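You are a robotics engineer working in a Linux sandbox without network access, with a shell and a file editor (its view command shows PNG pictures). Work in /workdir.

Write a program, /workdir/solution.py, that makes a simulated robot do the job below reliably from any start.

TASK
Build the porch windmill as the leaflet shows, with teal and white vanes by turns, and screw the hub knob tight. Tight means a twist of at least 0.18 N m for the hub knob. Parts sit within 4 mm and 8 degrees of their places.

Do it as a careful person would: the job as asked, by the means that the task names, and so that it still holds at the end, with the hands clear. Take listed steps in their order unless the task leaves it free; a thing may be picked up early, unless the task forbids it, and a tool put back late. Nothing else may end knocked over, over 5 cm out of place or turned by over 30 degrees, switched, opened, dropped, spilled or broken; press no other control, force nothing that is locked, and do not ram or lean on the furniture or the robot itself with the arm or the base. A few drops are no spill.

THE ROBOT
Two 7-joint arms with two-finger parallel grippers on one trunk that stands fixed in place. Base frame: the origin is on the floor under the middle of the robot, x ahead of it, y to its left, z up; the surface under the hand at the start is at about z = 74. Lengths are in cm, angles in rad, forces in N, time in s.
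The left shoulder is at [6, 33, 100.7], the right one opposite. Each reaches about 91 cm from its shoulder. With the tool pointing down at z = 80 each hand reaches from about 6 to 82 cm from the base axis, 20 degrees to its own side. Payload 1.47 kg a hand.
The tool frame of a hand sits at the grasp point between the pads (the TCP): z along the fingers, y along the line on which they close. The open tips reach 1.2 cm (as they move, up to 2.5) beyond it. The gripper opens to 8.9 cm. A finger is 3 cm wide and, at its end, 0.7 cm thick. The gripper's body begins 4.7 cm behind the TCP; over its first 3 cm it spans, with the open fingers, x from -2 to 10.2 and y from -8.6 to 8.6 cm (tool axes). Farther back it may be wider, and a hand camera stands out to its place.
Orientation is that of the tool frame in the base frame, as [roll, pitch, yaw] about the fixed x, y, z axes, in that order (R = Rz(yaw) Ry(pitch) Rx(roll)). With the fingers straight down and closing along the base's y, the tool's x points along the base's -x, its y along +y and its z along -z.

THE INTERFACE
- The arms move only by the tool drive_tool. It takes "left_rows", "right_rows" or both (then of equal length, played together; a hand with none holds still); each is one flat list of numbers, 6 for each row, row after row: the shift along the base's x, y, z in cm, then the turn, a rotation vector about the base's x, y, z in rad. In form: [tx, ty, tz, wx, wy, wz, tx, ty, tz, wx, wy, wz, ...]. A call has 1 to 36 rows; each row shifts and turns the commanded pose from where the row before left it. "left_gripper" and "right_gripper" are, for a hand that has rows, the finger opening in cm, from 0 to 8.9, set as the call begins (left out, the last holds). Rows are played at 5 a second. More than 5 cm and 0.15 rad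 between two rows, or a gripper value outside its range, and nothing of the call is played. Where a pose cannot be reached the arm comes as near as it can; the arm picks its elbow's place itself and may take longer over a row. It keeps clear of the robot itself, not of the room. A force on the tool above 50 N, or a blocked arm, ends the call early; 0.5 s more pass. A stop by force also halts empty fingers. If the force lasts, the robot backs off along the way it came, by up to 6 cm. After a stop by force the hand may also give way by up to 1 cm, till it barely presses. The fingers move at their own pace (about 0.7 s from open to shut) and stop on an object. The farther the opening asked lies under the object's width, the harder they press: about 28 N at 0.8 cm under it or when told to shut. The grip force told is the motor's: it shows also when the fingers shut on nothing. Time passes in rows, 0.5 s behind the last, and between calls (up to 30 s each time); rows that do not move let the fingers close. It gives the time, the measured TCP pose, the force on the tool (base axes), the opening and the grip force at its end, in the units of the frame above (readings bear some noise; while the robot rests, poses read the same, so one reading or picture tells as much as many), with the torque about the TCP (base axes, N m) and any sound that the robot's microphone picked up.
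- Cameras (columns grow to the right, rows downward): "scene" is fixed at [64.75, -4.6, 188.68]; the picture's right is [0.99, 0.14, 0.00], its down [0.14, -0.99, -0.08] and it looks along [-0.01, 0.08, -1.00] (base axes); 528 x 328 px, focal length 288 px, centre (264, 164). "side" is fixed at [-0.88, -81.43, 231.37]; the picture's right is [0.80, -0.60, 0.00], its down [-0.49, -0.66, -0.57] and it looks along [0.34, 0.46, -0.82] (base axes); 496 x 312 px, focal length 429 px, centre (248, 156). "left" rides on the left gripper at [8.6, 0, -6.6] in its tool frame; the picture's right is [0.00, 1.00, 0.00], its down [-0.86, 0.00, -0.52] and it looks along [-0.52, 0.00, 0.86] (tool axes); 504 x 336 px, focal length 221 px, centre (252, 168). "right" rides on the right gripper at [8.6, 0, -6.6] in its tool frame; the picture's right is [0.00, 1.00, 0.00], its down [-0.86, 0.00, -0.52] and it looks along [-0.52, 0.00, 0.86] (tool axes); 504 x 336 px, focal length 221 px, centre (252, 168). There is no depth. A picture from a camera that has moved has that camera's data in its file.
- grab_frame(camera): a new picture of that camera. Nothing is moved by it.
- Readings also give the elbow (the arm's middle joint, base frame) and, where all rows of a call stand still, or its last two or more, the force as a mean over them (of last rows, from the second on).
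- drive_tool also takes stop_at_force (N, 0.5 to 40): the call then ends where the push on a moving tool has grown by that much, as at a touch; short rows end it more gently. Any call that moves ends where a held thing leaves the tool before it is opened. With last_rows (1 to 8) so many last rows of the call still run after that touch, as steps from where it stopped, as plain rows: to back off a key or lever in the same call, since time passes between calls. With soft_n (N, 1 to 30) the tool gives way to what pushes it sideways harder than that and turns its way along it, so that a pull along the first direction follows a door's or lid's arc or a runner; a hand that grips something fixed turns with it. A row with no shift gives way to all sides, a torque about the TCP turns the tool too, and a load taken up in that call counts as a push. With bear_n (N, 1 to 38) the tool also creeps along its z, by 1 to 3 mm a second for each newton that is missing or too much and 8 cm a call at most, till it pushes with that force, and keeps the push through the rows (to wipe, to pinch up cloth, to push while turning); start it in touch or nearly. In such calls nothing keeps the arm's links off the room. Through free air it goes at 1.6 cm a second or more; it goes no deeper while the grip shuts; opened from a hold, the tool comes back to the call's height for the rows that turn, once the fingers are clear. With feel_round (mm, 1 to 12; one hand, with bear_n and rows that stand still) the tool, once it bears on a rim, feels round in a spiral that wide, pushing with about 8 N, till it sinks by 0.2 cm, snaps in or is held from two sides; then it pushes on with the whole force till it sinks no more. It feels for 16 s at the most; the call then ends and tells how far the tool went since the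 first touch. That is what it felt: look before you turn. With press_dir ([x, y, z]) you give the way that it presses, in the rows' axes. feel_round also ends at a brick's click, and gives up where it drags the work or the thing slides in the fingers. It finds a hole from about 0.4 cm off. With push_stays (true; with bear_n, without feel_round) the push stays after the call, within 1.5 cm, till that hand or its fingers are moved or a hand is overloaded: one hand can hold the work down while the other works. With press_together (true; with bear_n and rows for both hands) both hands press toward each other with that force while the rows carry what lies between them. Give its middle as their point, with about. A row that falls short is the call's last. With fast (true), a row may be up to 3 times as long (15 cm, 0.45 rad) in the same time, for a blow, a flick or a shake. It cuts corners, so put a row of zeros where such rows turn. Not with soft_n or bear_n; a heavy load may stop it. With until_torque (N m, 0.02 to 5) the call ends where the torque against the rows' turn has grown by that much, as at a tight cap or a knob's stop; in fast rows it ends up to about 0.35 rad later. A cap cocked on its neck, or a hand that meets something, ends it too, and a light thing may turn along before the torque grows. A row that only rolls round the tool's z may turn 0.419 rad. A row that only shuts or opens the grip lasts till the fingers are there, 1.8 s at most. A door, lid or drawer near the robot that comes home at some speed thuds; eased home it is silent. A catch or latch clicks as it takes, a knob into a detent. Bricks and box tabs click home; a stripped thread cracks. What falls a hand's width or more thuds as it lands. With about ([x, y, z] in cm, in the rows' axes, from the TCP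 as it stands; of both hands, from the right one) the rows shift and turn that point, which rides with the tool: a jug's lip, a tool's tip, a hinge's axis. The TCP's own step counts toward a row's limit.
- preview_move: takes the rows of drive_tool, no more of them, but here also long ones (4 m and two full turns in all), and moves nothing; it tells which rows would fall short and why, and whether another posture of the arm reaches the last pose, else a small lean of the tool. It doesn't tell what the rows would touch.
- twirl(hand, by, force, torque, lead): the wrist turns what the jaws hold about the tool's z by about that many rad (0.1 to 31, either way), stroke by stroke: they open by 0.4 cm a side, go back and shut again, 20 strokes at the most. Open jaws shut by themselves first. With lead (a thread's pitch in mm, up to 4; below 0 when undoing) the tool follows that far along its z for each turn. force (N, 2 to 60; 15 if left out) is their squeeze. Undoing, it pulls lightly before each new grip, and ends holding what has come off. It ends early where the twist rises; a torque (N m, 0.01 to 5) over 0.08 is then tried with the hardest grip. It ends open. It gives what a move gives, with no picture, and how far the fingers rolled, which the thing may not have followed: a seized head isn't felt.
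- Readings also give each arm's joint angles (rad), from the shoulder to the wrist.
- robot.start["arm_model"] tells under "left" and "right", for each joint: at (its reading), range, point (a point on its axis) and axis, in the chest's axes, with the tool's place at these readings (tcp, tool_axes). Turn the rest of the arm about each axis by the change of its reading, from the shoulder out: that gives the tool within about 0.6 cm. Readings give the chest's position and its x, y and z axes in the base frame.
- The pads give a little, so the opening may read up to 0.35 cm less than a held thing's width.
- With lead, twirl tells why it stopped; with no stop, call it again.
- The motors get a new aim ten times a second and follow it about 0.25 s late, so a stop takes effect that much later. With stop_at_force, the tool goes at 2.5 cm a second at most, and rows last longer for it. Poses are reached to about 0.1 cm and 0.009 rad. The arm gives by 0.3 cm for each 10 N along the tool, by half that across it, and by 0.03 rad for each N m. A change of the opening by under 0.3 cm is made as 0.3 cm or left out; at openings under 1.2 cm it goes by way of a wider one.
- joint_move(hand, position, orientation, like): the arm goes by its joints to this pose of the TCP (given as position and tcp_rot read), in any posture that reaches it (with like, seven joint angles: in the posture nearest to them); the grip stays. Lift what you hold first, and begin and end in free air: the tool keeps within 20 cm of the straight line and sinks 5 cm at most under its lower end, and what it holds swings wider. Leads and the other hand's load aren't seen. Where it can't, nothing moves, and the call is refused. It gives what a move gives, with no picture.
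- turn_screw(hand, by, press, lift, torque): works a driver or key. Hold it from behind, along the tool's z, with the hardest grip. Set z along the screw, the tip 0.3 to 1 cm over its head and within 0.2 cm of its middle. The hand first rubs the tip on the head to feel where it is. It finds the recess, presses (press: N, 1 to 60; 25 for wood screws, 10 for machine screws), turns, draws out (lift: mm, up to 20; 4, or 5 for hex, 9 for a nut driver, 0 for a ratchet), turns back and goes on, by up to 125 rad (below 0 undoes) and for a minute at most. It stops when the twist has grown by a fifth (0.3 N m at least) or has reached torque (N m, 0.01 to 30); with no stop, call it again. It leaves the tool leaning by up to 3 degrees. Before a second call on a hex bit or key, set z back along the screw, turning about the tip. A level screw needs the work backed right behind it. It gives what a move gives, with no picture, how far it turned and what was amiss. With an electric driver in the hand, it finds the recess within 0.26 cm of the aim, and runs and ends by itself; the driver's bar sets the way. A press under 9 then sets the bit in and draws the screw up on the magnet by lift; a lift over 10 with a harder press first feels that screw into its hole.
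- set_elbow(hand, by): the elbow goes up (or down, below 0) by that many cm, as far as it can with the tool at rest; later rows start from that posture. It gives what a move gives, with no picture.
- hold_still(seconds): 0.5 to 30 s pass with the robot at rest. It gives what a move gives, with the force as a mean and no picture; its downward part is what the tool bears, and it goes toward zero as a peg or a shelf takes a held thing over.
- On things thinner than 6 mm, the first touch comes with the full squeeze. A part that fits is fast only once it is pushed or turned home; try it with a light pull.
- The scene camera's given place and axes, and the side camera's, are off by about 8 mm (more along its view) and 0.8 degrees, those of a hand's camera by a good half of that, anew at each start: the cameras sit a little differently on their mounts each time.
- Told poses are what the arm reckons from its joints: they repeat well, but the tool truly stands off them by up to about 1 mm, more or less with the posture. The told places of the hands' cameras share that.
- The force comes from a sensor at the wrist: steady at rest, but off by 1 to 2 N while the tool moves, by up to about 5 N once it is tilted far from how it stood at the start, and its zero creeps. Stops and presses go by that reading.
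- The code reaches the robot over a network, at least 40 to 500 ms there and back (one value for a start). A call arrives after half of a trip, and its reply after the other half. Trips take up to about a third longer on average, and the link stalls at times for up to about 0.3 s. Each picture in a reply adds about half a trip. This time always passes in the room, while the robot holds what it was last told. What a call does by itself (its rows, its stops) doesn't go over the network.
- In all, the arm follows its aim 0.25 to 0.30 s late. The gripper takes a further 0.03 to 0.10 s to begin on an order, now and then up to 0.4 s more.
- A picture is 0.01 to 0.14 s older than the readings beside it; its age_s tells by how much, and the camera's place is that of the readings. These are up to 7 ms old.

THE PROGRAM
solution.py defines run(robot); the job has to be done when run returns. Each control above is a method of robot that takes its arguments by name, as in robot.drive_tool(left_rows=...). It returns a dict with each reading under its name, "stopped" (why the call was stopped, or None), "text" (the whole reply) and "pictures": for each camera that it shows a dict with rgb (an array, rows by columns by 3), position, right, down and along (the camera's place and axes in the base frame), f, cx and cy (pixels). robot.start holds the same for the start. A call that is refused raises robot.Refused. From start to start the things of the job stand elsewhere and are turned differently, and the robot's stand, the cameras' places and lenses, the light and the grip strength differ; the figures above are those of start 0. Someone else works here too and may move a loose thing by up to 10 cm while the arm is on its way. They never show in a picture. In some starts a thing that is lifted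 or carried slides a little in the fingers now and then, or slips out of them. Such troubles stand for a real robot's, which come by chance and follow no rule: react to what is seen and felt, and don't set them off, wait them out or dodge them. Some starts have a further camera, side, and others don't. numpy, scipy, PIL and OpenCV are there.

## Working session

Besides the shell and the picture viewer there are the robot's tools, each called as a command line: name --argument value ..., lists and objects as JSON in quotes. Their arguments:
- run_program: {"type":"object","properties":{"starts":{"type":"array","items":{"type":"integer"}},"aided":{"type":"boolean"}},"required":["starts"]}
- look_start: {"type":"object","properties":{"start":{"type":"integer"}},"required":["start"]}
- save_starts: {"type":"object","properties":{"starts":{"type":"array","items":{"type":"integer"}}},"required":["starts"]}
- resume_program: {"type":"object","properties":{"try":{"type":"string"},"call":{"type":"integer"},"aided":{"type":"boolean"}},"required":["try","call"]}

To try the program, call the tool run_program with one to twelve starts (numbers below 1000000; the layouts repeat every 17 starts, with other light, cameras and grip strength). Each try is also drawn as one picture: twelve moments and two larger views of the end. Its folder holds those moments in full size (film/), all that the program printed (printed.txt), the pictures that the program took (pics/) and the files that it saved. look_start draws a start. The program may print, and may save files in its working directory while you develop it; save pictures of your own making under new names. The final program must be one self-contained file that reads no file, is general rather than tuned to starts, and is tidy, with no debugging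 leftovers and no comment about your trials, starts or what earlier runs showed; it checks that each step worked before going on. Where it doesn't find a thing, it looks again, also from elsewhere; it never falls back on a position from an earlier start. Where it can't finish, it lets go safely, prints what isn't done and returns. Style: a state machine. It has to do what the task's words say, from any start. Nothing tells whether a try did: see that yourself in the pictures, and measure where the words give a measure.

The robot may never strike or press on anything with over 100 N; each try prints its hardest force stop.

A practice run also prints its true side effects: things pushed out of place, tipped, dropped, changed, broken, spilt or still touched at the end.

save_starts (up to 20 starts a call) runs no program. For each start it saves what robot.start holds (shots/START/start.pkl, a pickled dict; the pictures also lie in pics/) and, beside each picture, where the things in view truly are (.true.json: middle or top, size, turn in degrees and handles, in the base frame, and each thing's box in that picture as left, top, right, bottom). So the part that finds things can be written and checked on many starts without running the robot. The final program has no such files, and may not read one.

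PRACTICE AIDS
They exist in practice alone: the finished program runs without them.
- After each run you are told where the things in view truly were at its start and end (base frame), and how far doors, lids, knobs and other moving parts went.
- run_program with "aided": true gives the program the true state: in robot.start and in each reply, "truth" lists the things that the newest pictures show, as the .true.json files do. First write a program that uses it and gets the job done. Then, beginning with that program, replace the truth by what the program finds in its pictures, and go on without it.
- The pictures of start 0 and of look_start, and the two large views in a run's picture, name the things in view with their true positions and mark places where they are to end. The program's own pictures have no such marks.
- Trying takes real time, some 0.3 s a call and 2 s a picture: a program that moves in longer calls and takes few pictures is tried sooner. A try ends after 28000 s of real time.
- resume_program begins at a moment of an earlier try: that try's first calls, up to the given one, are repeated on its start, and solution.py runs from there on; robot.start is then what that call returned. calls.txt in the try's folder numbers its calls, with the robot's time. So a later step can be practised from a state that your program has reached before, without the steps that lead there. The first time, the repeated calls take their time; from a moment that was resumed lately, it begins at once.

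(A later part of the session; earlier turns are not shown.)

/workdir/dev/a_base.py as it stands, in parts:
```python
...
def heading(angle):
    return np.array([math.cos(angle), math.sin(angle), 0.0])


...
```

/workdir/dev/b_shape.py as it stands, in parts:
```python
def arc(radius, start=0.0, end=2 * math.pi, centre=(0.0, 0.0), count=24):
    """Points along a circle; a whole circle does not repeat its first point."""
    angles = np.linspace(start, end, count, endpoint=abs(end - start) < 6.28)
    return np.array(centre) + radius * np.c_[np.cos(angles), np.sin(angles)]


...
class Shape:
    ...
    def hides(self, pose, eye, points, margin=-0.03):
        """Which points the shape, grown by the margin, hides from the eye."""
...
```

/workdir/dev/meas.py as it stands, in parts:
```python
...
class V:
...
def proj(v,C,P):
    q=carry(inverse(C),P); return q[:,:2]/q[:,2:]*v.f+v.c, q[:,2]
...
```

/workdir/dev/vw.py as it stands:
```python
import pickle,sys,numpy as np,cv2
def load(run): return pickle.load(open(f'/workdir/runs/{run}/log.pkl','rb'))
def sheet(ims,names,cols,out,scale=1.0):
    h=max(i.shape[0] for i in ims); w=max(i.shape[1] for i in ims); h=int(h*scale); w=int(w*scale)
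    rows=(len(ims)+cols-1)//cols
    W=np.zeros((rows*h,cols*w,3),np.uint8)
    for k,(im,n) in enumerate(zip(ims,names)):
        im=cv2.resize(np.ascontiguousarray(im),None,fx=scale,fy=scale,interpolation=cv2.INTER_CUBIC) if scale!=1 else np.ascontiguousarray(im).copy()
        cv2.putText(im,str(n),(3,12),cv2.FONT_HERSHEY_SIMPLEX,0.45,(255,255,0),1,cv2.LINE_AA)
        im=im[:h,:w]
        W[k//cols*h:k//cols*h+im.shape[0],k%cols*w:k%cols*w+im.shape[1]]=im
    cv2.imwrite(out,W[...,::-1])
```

run_program --starts '[20,24,28,30,32,33,19,25]' --aided true

```text
start 20: the program ran to its end; ended at 18 s after 11 calls; force stops 0; side effects: none; picture: runs/005_start20/film.png
truly, at the start (base frame, cm): windmill back middle [62.4, -1.4, 78.7], turned -88.0 degrees; windmill vane middle [53.8, 18.4, 76.3], turned 2.0 degrees; windmill vane middle [69.8, 18.8, 76.3], turned 2.0 degrees; windmill vane middle [53.5, 28.0, 76.3], turned 2.0 degrees; windmill vane middle [69.5, 28.5, 76.3], turned 2.0 degrees; windmill vane middle [53.2, 37.7, 76.3], turned 2.0 degrees; windmill vane middle [70.6, 41.2, 76.3], turned -85.0 degrees; windmill vane middle [47.9, -27.3, 76.3], turned 157.0 degrees; windmill vane middle [44.9, -41.3, 76.1], turned 42.0 degrees; spoked hoop middle [69.4, -26.2, 76.1], turned -88.0 degrees; hub disc middle [76.4, -40.5, 75.4], turned -88.0 degrees; barn star middle [67.1, -43.6, 75.3], turned -110.0 degrees; hub knob middle [67.7, -52.3, 75.1], turned -106.0 degrees; project board middle [62.4, -1.4, 74.4], turned -88.0 degrees
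truly, at the end (base frame, cm): windmill back middle [62.4, -1.4, 78.7], turned -88.0 degrees; windmill vane middle [53.8, 18.4, 76.3], turned 2.0 degrees; windmill vane middle [69.8, 18.8, 76.3], turned 2.0 degrees; windmill vane middle [53.5, 28.0, 76.3], turned 2.0 degrees; windmill vane middle [69.5, 28.5, 76.3], turned 2.0 degrees; windmill vane middle [53.2, 37.7, 76.3], turned 2.0 degrees; windmill vane middle [70.6, 41.2, 76.3], turned -85.0 degrees; windmill vane middle [47.9, -27.3, 76.3], turned 157.0 degrees; windmill vane middle [44.9, -41.3, 76.1], turned 42.0 degrees; spoked hoop middle [69.4, -26.2, 76.1], turned -88.0 degrees; hub disc middle [76.4, -40.5, 75.4], turned -88.0 degrees; barn star middle [67.1, -43.6, 75.3], turned -110.0 degrees; hub knob middle [67.7, -52.3, 75.1], turned -106.0 degrees; project board middle [62.4, -1.4, 74.4], turned -88.0 degrees; yellow t-shirt middle [56.7, -62.9, 77.4], its own corners (two of the hem, then the upper outer ends) [[66.4, -59.7, 74.3], [57.1, -59.4, 74.1], [49.8, -55.7, 74.4], [60.1, -72.4, 74.1]], the middle of its top edge [47.2, -67.0, 75.1], 23% lying open; tea towel middle [88.1, -56.2, 76.2], its own corners [[76.6, -62.0, 74.7], [81.6, -56.6, 74.1], [91.1, -43.5, 74.1], [82.3, -61.8, 76.8]], 21% lying open
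left jm t=3.5 [60. 48. 98.] err [-0.01  0.05 -0.02] dq [ 0.31  0.   -0.31  0.    0.    0.   -0.  ] None

start 24: the program ran to its end; ended at 16 s after 11 calls; force stops 0; side effects: none; picture: runs/005_start24/film.png
truly, at the start (base frame, cm): windmill back middle [62.7, -7.0, 78.7], turned -89.0 degrees; windmill vane middle [54.3, 12.8, 76.3], turned 1.0 degrees; windmill vane middle [70.3, 13.2, 76.3], turned 1.0 degrees; windmill vane middle [54.0, 22.5, 76.3], turned 1.0 degrees; windmill vane middle [70.0, 22.9, 76.3], turned 1.0 degrees; windmill vane middle [53.8, 32.2, 76.3], turned 1.0 degrees; windmill vane middle [72.3, 36.0, 76.3], turned 133.0 degrees; windmill vane middle [51.0, -32.1, 76.3], turned -16.0 degrees; windmill vane middle [45.4, -46.4, 76.1], turned 140.0 degrees; spoked hoop middle [69.5, -31.9, 76.1], turned -89.0 degrees; hub disc middle [78.3, -47.7, 75.4], turned -138.0 degrees; barn star middle [66.8, -51.0, 75.4], turned -56.0 degrees; hub knob middle [60.2, -58.2, 75.3], turned -90.0 degrees; project board middle [62.7, -7.0, 74.4], turned -89.0 degrees
truly, at the end (base frame, cm): windmill back middle [62.7, -7.0, 78.7], turned -89.0 degrees; windmill vane middle [54.3, 12.8, 76.3], turned 1.0 degrees; windmill vane middle [70.3, 13.2, 76.3], turned 1.0 degrees; windmill vane middle [54.0, 22.5, 76.3], turned 1.0 degrees; windmill vane middle [70.0, 22.9, 76.3], turned 1.0 degrees; windmill vane middle [53.8, 32.2, 76.3], turned 1.0 degrees; windmill vane middle [72.3, 36.0, 76.3], turned 133.0 degrees; windmill vane middle [51.0, -32.1, 76.3], turned -16.0 degrees; windmill vane middle [45.4, -46.4, 76.1], turned 140.0 degrees; spoked hoop middle [69.5, -31.9, 76.1], turned -89.0 degrees; hub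 disc middle [78.3, -47.7, 75.4], turned -138.0 degrees; barn star middle [66.8, -51.0, 75.4], turned -56.0 degrees; hub knob middle [60.2, -58.2, 75.3], turned -90.0 degrees; project board middle [62.7, -7.0, 74.4], turned -89.0 degrees; yellow t-shirt middle [56.7, -67.9, 77.4], its own corners (two of the hem, then the upper outer ends) [[66.4, -64.7, 74.3], [57.2, -64.4, 74.1], [49.8, -60.7, 74.4], [60.1, -77.4, 74.1]], the middle of its top edge [47.2, -72.0, 75.1], 23% lying open; tea towel middle [88.1, -61.2, 76.2], its own corners [[76.7, -67.0, 74.7], [81.6, -61.6, 74.1], [91.1, -48.5, 74.1], [82.3, -66.8, 76.8]], 21% lying open
left jm t=3.4 [60. 48. 98.] err [-0.05  0.01 -0.02] dq [ 0.29 -0.   -0.29  0.    0.01 -0.   -0.  ] None

start 28: the program ran to its end; ended at 15 s after 11 calls; force stops 0; side effects: none; picture: runs/005_start28/film.png
truly, at the start (base frame, cm): windmill back middle [62.1, 2.8, 78.7], turned -88.0 degrees; windmill vane middle [53.4, 22.5, 76.3], turned 2.0 degrees; windmill vane middle [70.7, 22.2, 76.3], turned 167.0 degrees; windmill vane middle [53.1, 32.2, 76.3], turned 2.0 degrees; windmill vane middle [69.0, 32.8, 76.3], turned 2.0 degrees; windmill vane middle [52.7, 41.9, 76.3], turned 2.0 degrees; windmill vane middle [77.3, 46.5, 76.3], turned -51.0 degrees; windmill vane middle [43.8, -23.9, 76.0], turned -172.0 degrees; windmill vane middle [51.4, -34.1, 76.3], turned -88.0 degrees; spoked hoop middle [69.2, -22.0, 76.1], turned -88.0 degrees; hub disc middle [77.8, -39.7, 75.4], turned -4.0 degrees; barn star middle [65.8, -41.3, 75.3], turned -64.0 degrees; hub knob middle [59.5, -35.8, 76.0], turned -88.0 degrees; project board middle [62.1, 2.8, 74.4], turned -88.0 degrees
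truly, at the end (base frame, cm): windmill back middle [62.1, 2.8, 78.7], turned -88.0 degrees; windmill vane middle [53.4, 22.5, 76.3], turned 2.0 degrees; windmill vane middle [70.7, 22.2, 76.3], turned 167.0 degrees; windmill vane middle [53.1, 32.2, 76.3], turned 2.0 degrees; windmill vane middle [69.0, 32.8, 76.3], turned 2.0 degrees; windmill vane middle [52.7, 41.9, 76.3], turned 2.0 degrees; windmill vane middle [77.3, 46.5, 76.3], turned -51.0 degrees; windmill vane middle [43.8, -23.9, 76.0], turned -172.0 degrees; windmill vane middle [51.4, -34.1, 76.3], turned -88.0 degrees; spoked hoop middle [69.2, -22.0, 76.1], turned -88.0 degrees; hub disc middle [77.8, -39.7, 75.4], turned -4.0 degrees; barn star middle [65.8, -41.3, 75.3], turned -64.0 degrees; hub knob middle [59.5, -35.8, 76.0], turned -88.0 degrees; yellow t-shirt middle [56.7, -57.9, 77.4], its own corners (two of the hem, then the upper outer ends) [[66.4, -54.7, 74.3], [57.1, -54.4, 74.1], [49.8, -50.7, 74.4], [60.1, -67.4, 74.1]], the middle of its top edge [47.2, -62.0, 75.1], 23% lying open; project board middle [62.1, 2.8, 74.4], turned -88.0 degrees; tea towel middle [88.1, -51.2, 76.2], its own corners [[76.6, -57.0, 74.7], [81.6, -51.6, 74.1], [91.1, -38.5, 74.1], [82.3, -56.8, 76.8]], 21% lying open
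left jm t=3.3 [60. 48. 98.] err [ 0.    0.07 -0.04] dq [ 0.22  0.   -0.23  0.   -0.   -0.01  0.  ] None

start 30: the program ran to its end; ended at 12 s after 11 calls; force stops 0; side effects: none; picture: runs/005_start30/film.png
truly, at the start (base frame, cm): windmill back middle [68.4, -7.7, 78.7], turned -90.0 degrees; windmill vane middle [60.4, 12.3, 76.3], turned 0.0 degrees; windmill vane middle [76.4, 12.3, 76.3], turned 0.0 degrees; windmill vane middle [60.5, 22.0, 76.3], turned 0.0 degrees; windmill vane middle [76.5, 22.0, 76.3], turned 0.0 degrees; windmill vane middle [53.4, 38.0, 75.5], turned -2.0 degrees; windmill vane middle [76.5, 31.7, 76.3], turned 0.0 degrees; windmill vane middle [56.3, -29.2, 76.3], turned -90.0 degrees; windmill vane middle [52.8, -42.5, 76.3], turned -34.0 degrees; spoked hoop middle [74.5, -32.7, 76.1], turned -90.0 degrees; hub disc middle [84.0, -52.7, 75.2], turned 71.0 degrees; barn star middle [72.0, -47.5, 75.3], turned -90.0 degrees; hub knob middle [63.4, -48.2, 76.0], turned -2.0 degrees; project board middle [68.4, -7.7, 74.4], turned -90.0 degrees
truly, at the end (base frame, cm): windmill back middle [68.4, -7.7, 78.7], turned -90.0 degrees; windmill vane middle [60.4, 12.3, 76.3], turned 0.0 degrees; windmill vane middle [76.4, 12.3, 76.3], turned 0.0 degrees; windmill vane middle [60.5, 22.0, 76.3], turned 0.0 degrees; windmill vane middle [76.5, 22.0, 76.3], turned 0.0 degrees; windmill vane middle [53.4, 38.0, 75.5], turned -2.0 degrees; windmill vane middle [76.5, 31.7, 76.3], turned 0.0 degrees; windmill vane middle [56.3, -29.2, 76.3], turned -90.0 degrees; windmill vane middle [52.8, -42.5, 76.3], turned -34.0 degrees; spoked hoop middle [74.5, -32.7, 76.1], turned -90.0 degrees; hub disc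 middle [84.0, -52.7, 75.2], turned 71.0 degrees; barn star middle [72.0, -47.5, 75.3], turned -90.0 degrees; hub knob middle [63.4, -48.2, 76.0], turned -2.0 degrees; yellow t-shirt middle [61.7, -67.9, 77.4], its own corners (two of the hem, then the upper outer ends) [[71.4, -64.7, 74.3], [62.2, -64.4, 74.1], [54.8, -60.7, 74.4], [65.1, -77.4, 74.1]], the middle of its top edge [52.2, -72.0, 75.1], 23% lying open; project board middle [68.4, -7.7, 74.4], turned -90.0 degrees; tea towel middle [93.1, -61.2, 76.2], its own corners [[81.7, -67.0, 74.7], [86.6, -61.6, 74.1], [96.1, -48.5, 74.1], [87.3, -66.8, 76.8]], 21% lying open
left jm t=3.2 [60. 48. 98.] err [-0.02  0.02 -0.01] dq [ 0.37 -0.   -0.37  0.    0.01 -0.   -0.01] None

start 32: the program ran to its end; ended at 16 s after 11 calls; force stops 0; side effects: none; picture: runs/005_start32/film.png
truly, at the start (base frame, cm): windmill back middle [63.0, 7.0, 78.7], turned -90.0 degrees; windmill vane middle [55.0, 27.0, 76.3], turned 0.0 degrees; windmill vane middle [71.0, 27.0, 76.3], turned 0.0 degrees; windmill vane middle [55.0, 36.7, 76.3], turned 0.0 degrees; windmill vane middle [71.0, 36.7, 76.3], turned 0.0 degrees; windmill vane middle [55.0, 46.4, 76.3], turned 0.0 degrees; windmill vane middle [74.9, 52.1, 76.1], turned 76.0 degrees; windmill vane middle [50.5, -18.8, 76.3], turned -25.0 degrees; windmill vane middle [45.6, -33.4, 76.3], turned -15.0 degrees; spoked hoop middle [69.2, -18.0, 76.1], turned -90.0 degrees; hub disc middle [81.4, -35.9, 75.2], turned 60.0 degrees; barn star middle [66.8, -32.8, 75.3], turned -90.0 degrees; hub knob middle [59.0, -31.5, 76.0], turned -90.0 degrees; project board middle [63.0, 7.0, 74.4], turned -90.0 degrees
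truly, at the end (base frame, cm): windmill back middle [63.0, 7.0, 78.7], turned -90.0 degrees; windmill vane middle [55.0, 27.0, 76.3], turned 0.0 degrees; windmill vane middle [71.0, 27.0, 76.3], turned 0.0 degrees; windmill vane middle [55.0, 36.7, 76.3], turned 0.0 degrees; windmill vane middle [71.0, 36.7, 76.3], turned 0.0 degrees; windmill vane middle [55.0, 46.4, 76.3], turned 0.0 degrees; windmill vane middle [74.9, 52.1, 76.1], turned 76.0 degrees; windmill vane middle [50.5, -18.8, 76.3], turned -25.0 degrees; windmill vane middle [45.6, -33.4, 76.3], turned -15.0 degrees; spoked hoop middle [69.2, -18.0, 76.1], turned -90.0 degrees; hub disc middle [81.4, -35.9, 75.2], turned 60.0 degrees; barn star middle [66.8, -32.8, 75.3], turned -90.0 degrees; hub knob middle [59.0, -31.5, 76.0], turned -90.0 degrees; yellow t-shirt middle [56.7, -52.9, 77.4], its own corners (two of the hem, then the upper outer ends) [[66.4, -49.7, 74.3], [57.1, -49.4, 74.1], [49.8, -45.7, 74.4], [60.1, -62.4, 74.1]], the middle of its top edge [47.2, -57.0, 75.1], 23% lying open; project board middle [63.0, 7.0, 74.4], turned -90.0 degrees; porch windmill leaflet middle [91.8, 4.5, 87.3], turned -90.0 degrees
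left jm t=3.2 [60. 48. 98.] err [ 0.01  0.04 -0.03] dq [ 0.19 -0.   -0.19  0.    0.01 -0.   -0.01] None
right jm t=8.1 [60. -8. 98.] err [ 0.05 -0.02 -0.01] dq [-0.1   0.01  0.1  -0.01 -0.03  0.01  0.01] None

start 33: the program ran to its end; ended at 13 s after 11 calls; force stops 0; side effects: none; picture: runs/005_start33/film.png
truly, at the start (base frame, cm): windmill back middle [62.7, 2.8, 78.7], turned -90.0 degrees; windmill vane middle [54.6, 22.7, 76.3], turned 0.0 degrees; windmill vane middle [70.6, 22.8, 76.3], turned 0.0 degrees; windmill vane middle [54.5, 32.4, 76.3], turned 0.0 degrees; windmill vane middle [70.5, 32.5, 76.3], turned 0.0 degrees; windmill vane middle [54.5, 42.1, 76.3], turned 0.0 degrees; windmill vane middle [70.5, 42.2, 76.3], turned 0.0 degrees; windmill vane middle [49.3, -22.2, 76.3], turned 2.0 degrees; windmill vane middle [42.9, -34.5, 75.7], turned 121.0 degrees; spoked hoop middle [69.0, -22.2, 76.1], turned -90.0 degrees; hub disc middle [75.5, -41.1, 75.4], turned 42.0 degrees; barn star middle [65.6, -41.4, 75.3], turned -25.0 degrees; hub knob middle [58.8, -35.8, 76.0], turned -90.0 degrees; project board middle [62.7, 2.8, 74.4], turned -90.0 degrees
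truly, at the end (base frame, cm): windmill back middle [62.7, 2.8, 78.7], turned -90.0 degrees; windmill vane middle [54.6, 22.7, 76.3], turned 0.0 degrees; windmill vane middle [70.6, 22.8, 76.3], turned 0.0 degrees; windmill vane middle [54.5, 32.4, 76.3], turned 0.0 degrees; windmill vane middle [70.5, 32.5, 76.3], turned 0.0 degrees; windmill vane middle [54.5, 42.1, 76.3], turned 0.0 degrees; windmill vane middle [70.5, 42.2, 76.3], turned 0.0 degrees; windmill vane middle [49.3, -22.2, 76.3], turned 2.0 degrees; windmill vane middle [42.9, -34.5, 75.7], turned 121.0 degrees; spoked hoop middle [69.0, -22.2, 76.1], turned -90.0 degrees; hub disc middle [75.5, -41.1, 75.4], turned 42.0 degrees; barn star middle [65.6, -41.4, 75.3], turned -25.0 degrees; hub knob middle [58.8, -35.8, 76.0], turned -90.0 degrees; yellow t-shirt middle [56.7, -57.9, 77.4], its own corners (two of the hem, then the upper outer ends) [[66.4, -54.7, 74.3], [57.1, -54.4, 74.1], [49.8, -50.7, 74.4], [60.1, -67.4, 74.1]], the middle of its top edge [47.2, -62.0, 75.1], 23% lying open; project board middle [62.7, 2.8, 74.4], turned -90.0 degrees; tea towel middle [88.1, -51.2, 76.2], its own corners [[76.6, -57.0, 74.7], [81.6, -51.6, 74.1], [91.1, -38.5, 74.1], [82.3, -56.8, 76.8]], 21% lying open
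left jm t=3.2 [60. 48. 98.] err [-0.05  0.08  0.  ] dq [ 0.14 -0.   -0.15  0.    0.01  0.   -0.01] None

start 19: the program ran to its end; ended at 12 s after 11 calls; force stops 0; side effects: none; picture: runs/005_start19/film.png
truly, at the start (base frame, cm): windmill back middle [61.0, 1.9, 78.7], turned -88.0 degrees; windmill vane middle [52.3, 21.6, 76.3], turned 2.0 degrees; windmill vane middle [69.6, 21.2, 76.3], turned -22.0 degrees; windmill vane middle [52.0, 31.3, 76.3], turned 2.0 degrees; windmill vane middle [68.0, 31.9, 76.3], turned 2.0 degrees; windmill vane middle [51.6, 41.0, 76.3], turned 2.0 degrees; windmill vane middle [70.6, 45.4, 76.3], turned -131.0 degrees; windmill vane middle [49.8, -20.0, 76.3], turned -88.0 degrees; windmill vane middle [48.3, -34.5, 76.3], turned -25.0 degrees; spoked hoop middle [68.1, -22.9, 76.1], turned -88.0 degrees; hub disc middle [80.1, -37.7, 75.4], turned -43.0 degrees; barn star middle [66.2, -37.7, 75.3], turned -88.0 degrees; hub knob middle [58.3, -36.7, 76.0], turned -88.0 degrees; project board middle [61.0, 1.9, 74.4], turned -88.0 degrees
truly, at the end (base frame, cm): windmill back middle [61.0, 1.9, 78.7], turned -88.0 degrees; windmill vane middle [52.3, 21.6, 76.3], turned 2.0 degrees; windmill vane middle [69.6, 21.2, 76.3], turned -22.0 degrees; windmill vane middle [52.0, 31.3, 76.3], turned 2.0 degrees; windmill vane middle [68.0, 31.9, 76.3], turned 2.0 degrees; windmill vane middle [51.6, 41.0, 76.3], turned 2.0 degrees; windmill vane middle [70.6, 45.4, 76.3], turned -131.0 degrees; windmill vane middle [49.8, -20.0, 76.3], turned -88.0 degrees; windmill vane middle [48.3, -34.5, 76.3], turned -25.0 degrees; spoked hoop middle [68.1, -22.9, 76.1], turned -88.0 degrees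; hub disc middle [80.1, -37.7, 75.4], turned -43.0 degrees; barn star middle [66.2, -37.7, 75.3], turned -88.0 degrees; hub knob middle [58.3, -36.7, 76.0], turned -88.0 degrees; yellow t-shirt middle [56.7, -57.9, 77.4], its own corners (two of the hem, then the upper outer ends) [[66.4, -54.7, 74.3], [57.1, -54.4, 74.1], [49.8, -50.7, 74.4], [60.1, -67.4, 74.1]], the middle of its top edge [47.2, -62.0, 75.1], 23% lying open; project board middle [61.0, 1.9, 74.4], turned -88.0 degrees; porch windmill leaflet middle [92.2, 6.5, 87.3], turned -91.0 degrees
left jm t=3.1 [60. 48. 98.] err [ 0.03  0.05 -0.04] dq [ 0.23  0.   -0.23 -0.    0.    0.   -0.  ] None

start 25: the program ran to its end; ended at 14 s after 11 calls; force stops 0; side effects: none; picture: runs/005_start25/film.png
truly, at the start (base frame, cm): windmill back middle [63.1, 11.1, 78.7], turned -91.0 degrees; windmill vane middle [55.4, 31.2, 76.3], turned -1.0 degrees; windmill vane middle [71.4, 31.0, 76.3], turned -1.0 degrees; windmill vane middle [55.5, 40.9, 76.3], turned -1.0 degrees; windmill vane middle [71.5, 40.7, 76.3], turned -1.0 degrees; windmill vane middle [55.6, 50.6, 76.3], turned -1.0 degrees; windmill vane middle [71.2, 55.5, 76.2], turned 63.0 degrees; windmill vane middle [50.9, -10.2, 76.3], turned -91.0 degrees; windmill vane middle [47.5, -33.0, 76.2], turned -63.0 degrees; spoked hoop middle [69.0, -14.0, 76.1], turned -91.0 degrees; hub disc middle [78.7, -32.4, 75.4], turned -156.0 degrees; barn star middle [64.5, -32.7, 75.3], turned -173.0 degrees; hub knob middle [58.0, -29.2, 76.0], turned -63.0 degrees; project board middle [63.1, 11.1, 74.4], turned -91.0 degrees; yellow t-shirt middle [56.7, -47.9, 77.4], its own corners (two of the hem, then the upper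 outer ends) [[66.4, -44.7, 74.3], [57.1, -44.4, 74.1], [49.8, -40.7, 74.4], [60.1, -57.5, 74.1]], the middle of its top edge [47.2, -52.0, 75.1], 23% lying open
truly, at the end (base frame, cm): windmill back middle [63.1, 11.1, 78.7], turned -91.0 degrees; windmill vane middle [55.4, 31.2, 76.3], turned -1.0 degrees; windmill vane middle [71.4, 31.0, 76.3], turned -1.0 degrees; windmill vane middle [55.5, 40.9, 76.3], turned -1.0 degrees; windmill vane middle [71.5, 40.7, 76.3], turned -1.0 degrees; windmill vane middle [55.6, 50.6, 76.3], turned -1.0 degrees; windmill vane middle [71.2, 55.5, 76.2], turned 63.0 degrees; windmill vane middle [50.9, -10.2, 76.3], turned -91.0 degrees; windmill vane middle [47.5, -33.0, 76.2], turned -63.0 degrees; spoked hoop middle [69.0, -14.0, 76.1], turned -91.0 degrees; hub disc middle [78.7, -32.4, 75.4], turned -156.0 degrees; barn star middle [64.5, -32.7, 75.3], turned -173.0 degrees; hub knob middle [58.0, -29.2, 76.0], turned -63.0 degrees; yellow t-shirt middle [56.7, -47.9, 77.4], its own corners (two of the hem, then the upper outer ends) [[66.4, -44.7, 74.3], [57.1, -44.4, 74.1], [49.8, -40.7, 74.4], [60.1, -57.5, 74.1]], the middle of its top edge [47.2, -52.0, 75.1], 23% lying open; project board middle [63.1, 11.1, 74.4], turned -91.0 degrees; tea towel middle [88.1, -41.2, 76.2], its own corners [[76.6, -47.1, 74.7], [81.6, -41.6, 74.1], [91.1, -28.5, 74.1], [82.3, -46.9, 76.8]], 21% lying open
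left jm t=3.5 [60. 48. 98.] err [ 0.    0.05 -0.01] dq [ 0.19  0.   -0.19 -0.    0.    0.   -0.  ] None
```

```bash
cd /workdir; ls -la --time-style=full-iso runs/005*/film.png | awk '{print $7,$9}'
python3 - <<'E'
import sys; sys.path.insert(0,'/workdir/dev')
from vw import *
ims=[];nm=[]
for s,ns in((24,('l1','r0','r2')),(30,('l0','l2','r2')),(32,('l0','r1','r2')),(33,('l1','r1','r2'))):
    L={e['name']:e for e in load(f'005_start{s}')}
    for n in ns: ims.append(L[n]['pic']['rgb']); nm.append(f'{s} {n}')
sheet(ims,nm,3,'/workdir/tmp/a.png')
E
```

```text
00:00:00.000000000 runs/005_start19/film.png
00:00:00.000000000 runs/005_start20/film.png
00:00:00.000000000 runs/005_start24/film.png
00:00:00.000000000 runs/005_start25/film.png
00:00:00.000000000 runs/005_start28/film.png
00:00:00.000000000 runs/005_start30/film.png
00:00:00.000000000 runs/005_start32/film.png
00:00:00.000000000 runs/005_start33/film.png
```

View /workdir/tmp/a.png

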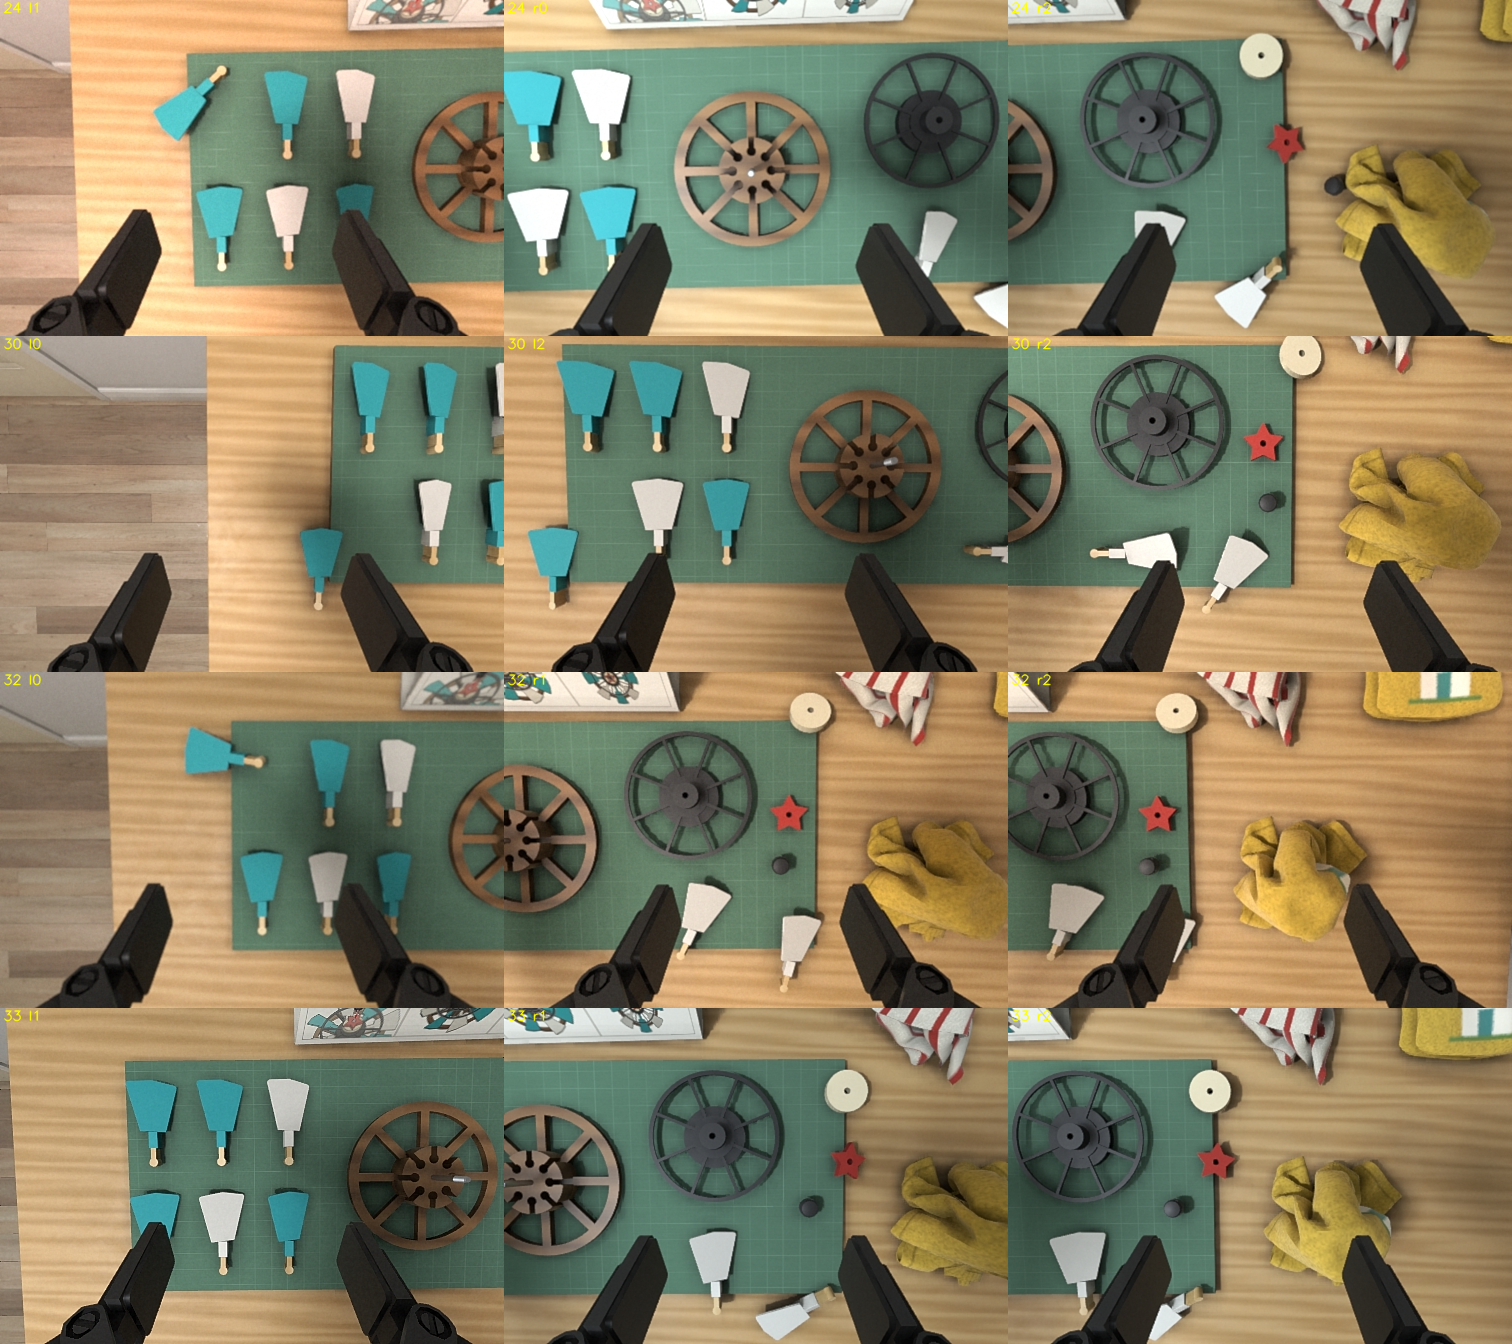

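```bash
cd /workdir; cat > dev/col.py <<'E'
exec(open('/workdir/dev/meas.py').read())
import glob,json
rng=np.random.default_rng(0)
items=[]
for f in sorted(glob.glob('/workdir/runs/005*/log.pkl')):
    L=pickle.load(open(f,'rb')); T={}
    for e in L:
        for t in e['truth'] or []: T[(t['name'],round(t['centre'][0]),round(t['centre'][1]))]=t
    items+=[(e,list(T.values())) for e in L if e['cam']!='scene']
for i in range(17):
    d=pickle.load(open(f'/workdir/shots/{i}/start.pkl','rb')); T={}
    for f in glob.glob(f'/workdir/shots/{i}/pics/*.true.json'):
        for t in json.load(open(f))['things']: T[(t['name'],round(t['centre'][0]),round(t['centre'][1]))]=t
    items+=[(dict(name=str(i),cam=h,pic=d['pictures'][h],read=d),list(T.values())) for h in('left','right')]
S={}; G=[]
for e,T in items:
    v=V(e); im=cv2.GaussianBlur(v.rgb,(0,0),0.8)+1
    g=(im[...,1]>1.05*im[...,0])&(im[...,1]>1.02*im[...,2])&(im[...,1]>40)
    if g.sum()<3000: continue
    ref=np.median(im[g],0); G.append(ref); im=im/ref*[75,115,90]
    def add(n,P):
        P=P[~v.grip.hides(v.tool,v.told[:3,3],P,.8)]
        uv,z=proj(v,v.told,P); k=(uv[:,0]>2)&(uv[:,0]<500)&(uv[:,1]>2)&(uv[:,1]<333)
        if k.sum()<3: return
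        c=im[uv[k,1].round().astype(int),uv[k,0].round().astype(int)]
        if n=='vane': n='teal' if np.median(c[:,0]/c[:,2])<.6 else 'white'
        S.setdefault(n,[]).append(np.median(c,0))
    for t in T:
        c=np.array(t['centre']); n=t['name']; r=rng.uniform(-1,1,(20,3))*[1,1,0]; ring=np.c_[arc(1,count=20),np.zeros(20)]
        if n=='windmill vane' and t['tilt']==0: add('vane',c+heading(math.radians(t['yaw']))*2.5+r)
        if n=='hub disc': add('cream',c+ring*1.7+[0,0,.5])
        if n=='barn star': add('red',c+ring*1.1+[0,0,.45])
        if n=='hub knob': add('knob',c+r*.4+[0,0,.5])
        if n=='spoked hoop': add('hoop',c+ring*2.5)
        if n=='windmill back':
            add('brown',c+ring*10.3-[0,0,3]); add('table',c+[-24,0,-4.7]+r*[3,15,0]); add('table',c+[0,53,-4.7]+r*[15,3,0]); add('green',c+[-13,0,-3.8]+r*3);add('green',c+[13,0,-3.8]+r*3)
        if n=='yellow t-shirt': add('shirt',c+r*3)
G=np.array(G); print(len(G),np.percentile(G,[0,10,50,90,100],axis=0), np.percentile(np.log(G[:,0]/G[:,1]),[0,100]),np.percentile(np.log(G[:,2]/G[:,1]),[0,100]))
for n,c in S.items():
    c=np.array(c); f=np.c_[np.log(c[:,0]/c[:,1]),np.log(c[:,2]/c[:,1]),np.log(c.max(1)/115)]
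    print('%6s'%n,len(c),np.median(c,0).round(),' | '.join(str(np.percentile(f[:,k],[1,10,50,90,99]).round(2)) for k in range(3)))
E
python3 dev/col.py
```

```text
82 [[ 66.287  85.571  69.696]
 [ 72.699  97.116  79.023]
 [ 84.998 111.481  91.776]
 [ 97.701 126.601 104.991]
 [104.911 143.29  123.415]] [-0.339 -0.192] [-0.242 -0.099]
 table 89 [174. 163. 111.] [-0.03  0.04  0.06  0.08  0.12] | [-0.48 -0.45 -0.41 -0.37 -0.33] | [0.11 0.2  0.41 0.6  0.65]
  teal 167 [ 58. 174. 169.] [-1.18 -1.16 -1.1  -1.04 -1.01] | [-0.04 -0.04 -0.03 -0.02 -0.02] | [0.06 0.29 0.42 0.54 0.59]
 white 154 [192. 220. 199.] [-0.29 -0.15 -0.13 -0.12 -0.11] | [-0.18 -0.12 -0.11 -0.09 -0.06] | [-0.32  0.45  0.65  0.77  0.82]
 brown 71 [106. 100.  71.] [-0.19 -0.02  0.07  0.15  0.17] | [-0.44 -0.42 -0.36 -0.28 -0.23] | [-0.32 -0.21 -0.07  0.1   0.15]
 green 101 [ 77. 116.  90.] [-0.45 -0.44 -0.42 -0.36 -0.08] | [-0.32 -0.27 -0.25 -0.25 -0.23] | [-0.45 -0.27  0.    0.16  0.22]
  hoop 60 [39. 45. 42.] [-0.16 -0.15 -0.13 -0.11 -0.1 ] | [-0.1  -0.08 -0.07 -0.05 -0.05] | [-1.3  -1.16 -0.94 -0.42 -0.29]
 cream 33 [186. 203. 160.] [-0.16 -0.11 -0.09 -0.08 -0.01] | [-0.33 -0.25 -0.24 -0.22 -0.2 ] | [0.17 0.45 0.57 0.78 0.93]
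   red 29 [138.  62.  51.] [0.01 0.66 0.85 0.9  0.95] | [-0.36 -0.24 -0.18 -0.16 -0.15] | [-0.5  -0.17  0.18  0.41  0.49]
  knob 26 [41. 49. 43.] [-0.34 -0.2  -0.13 -0.09  0.04] | [-0.4  -0.17 -0.1  -0.07 -0.06] | [-1.45 -1.18 -0.85 -0.53 -0.39]
 shirt 14 [122. 113.  46.] [0.02 0.02 0.08 0.11 0.12] | [-1.02 -1.   -0.91 -0.86 -0.81] | [-0.4  -0.19  0.06  0.49  0.55]
```

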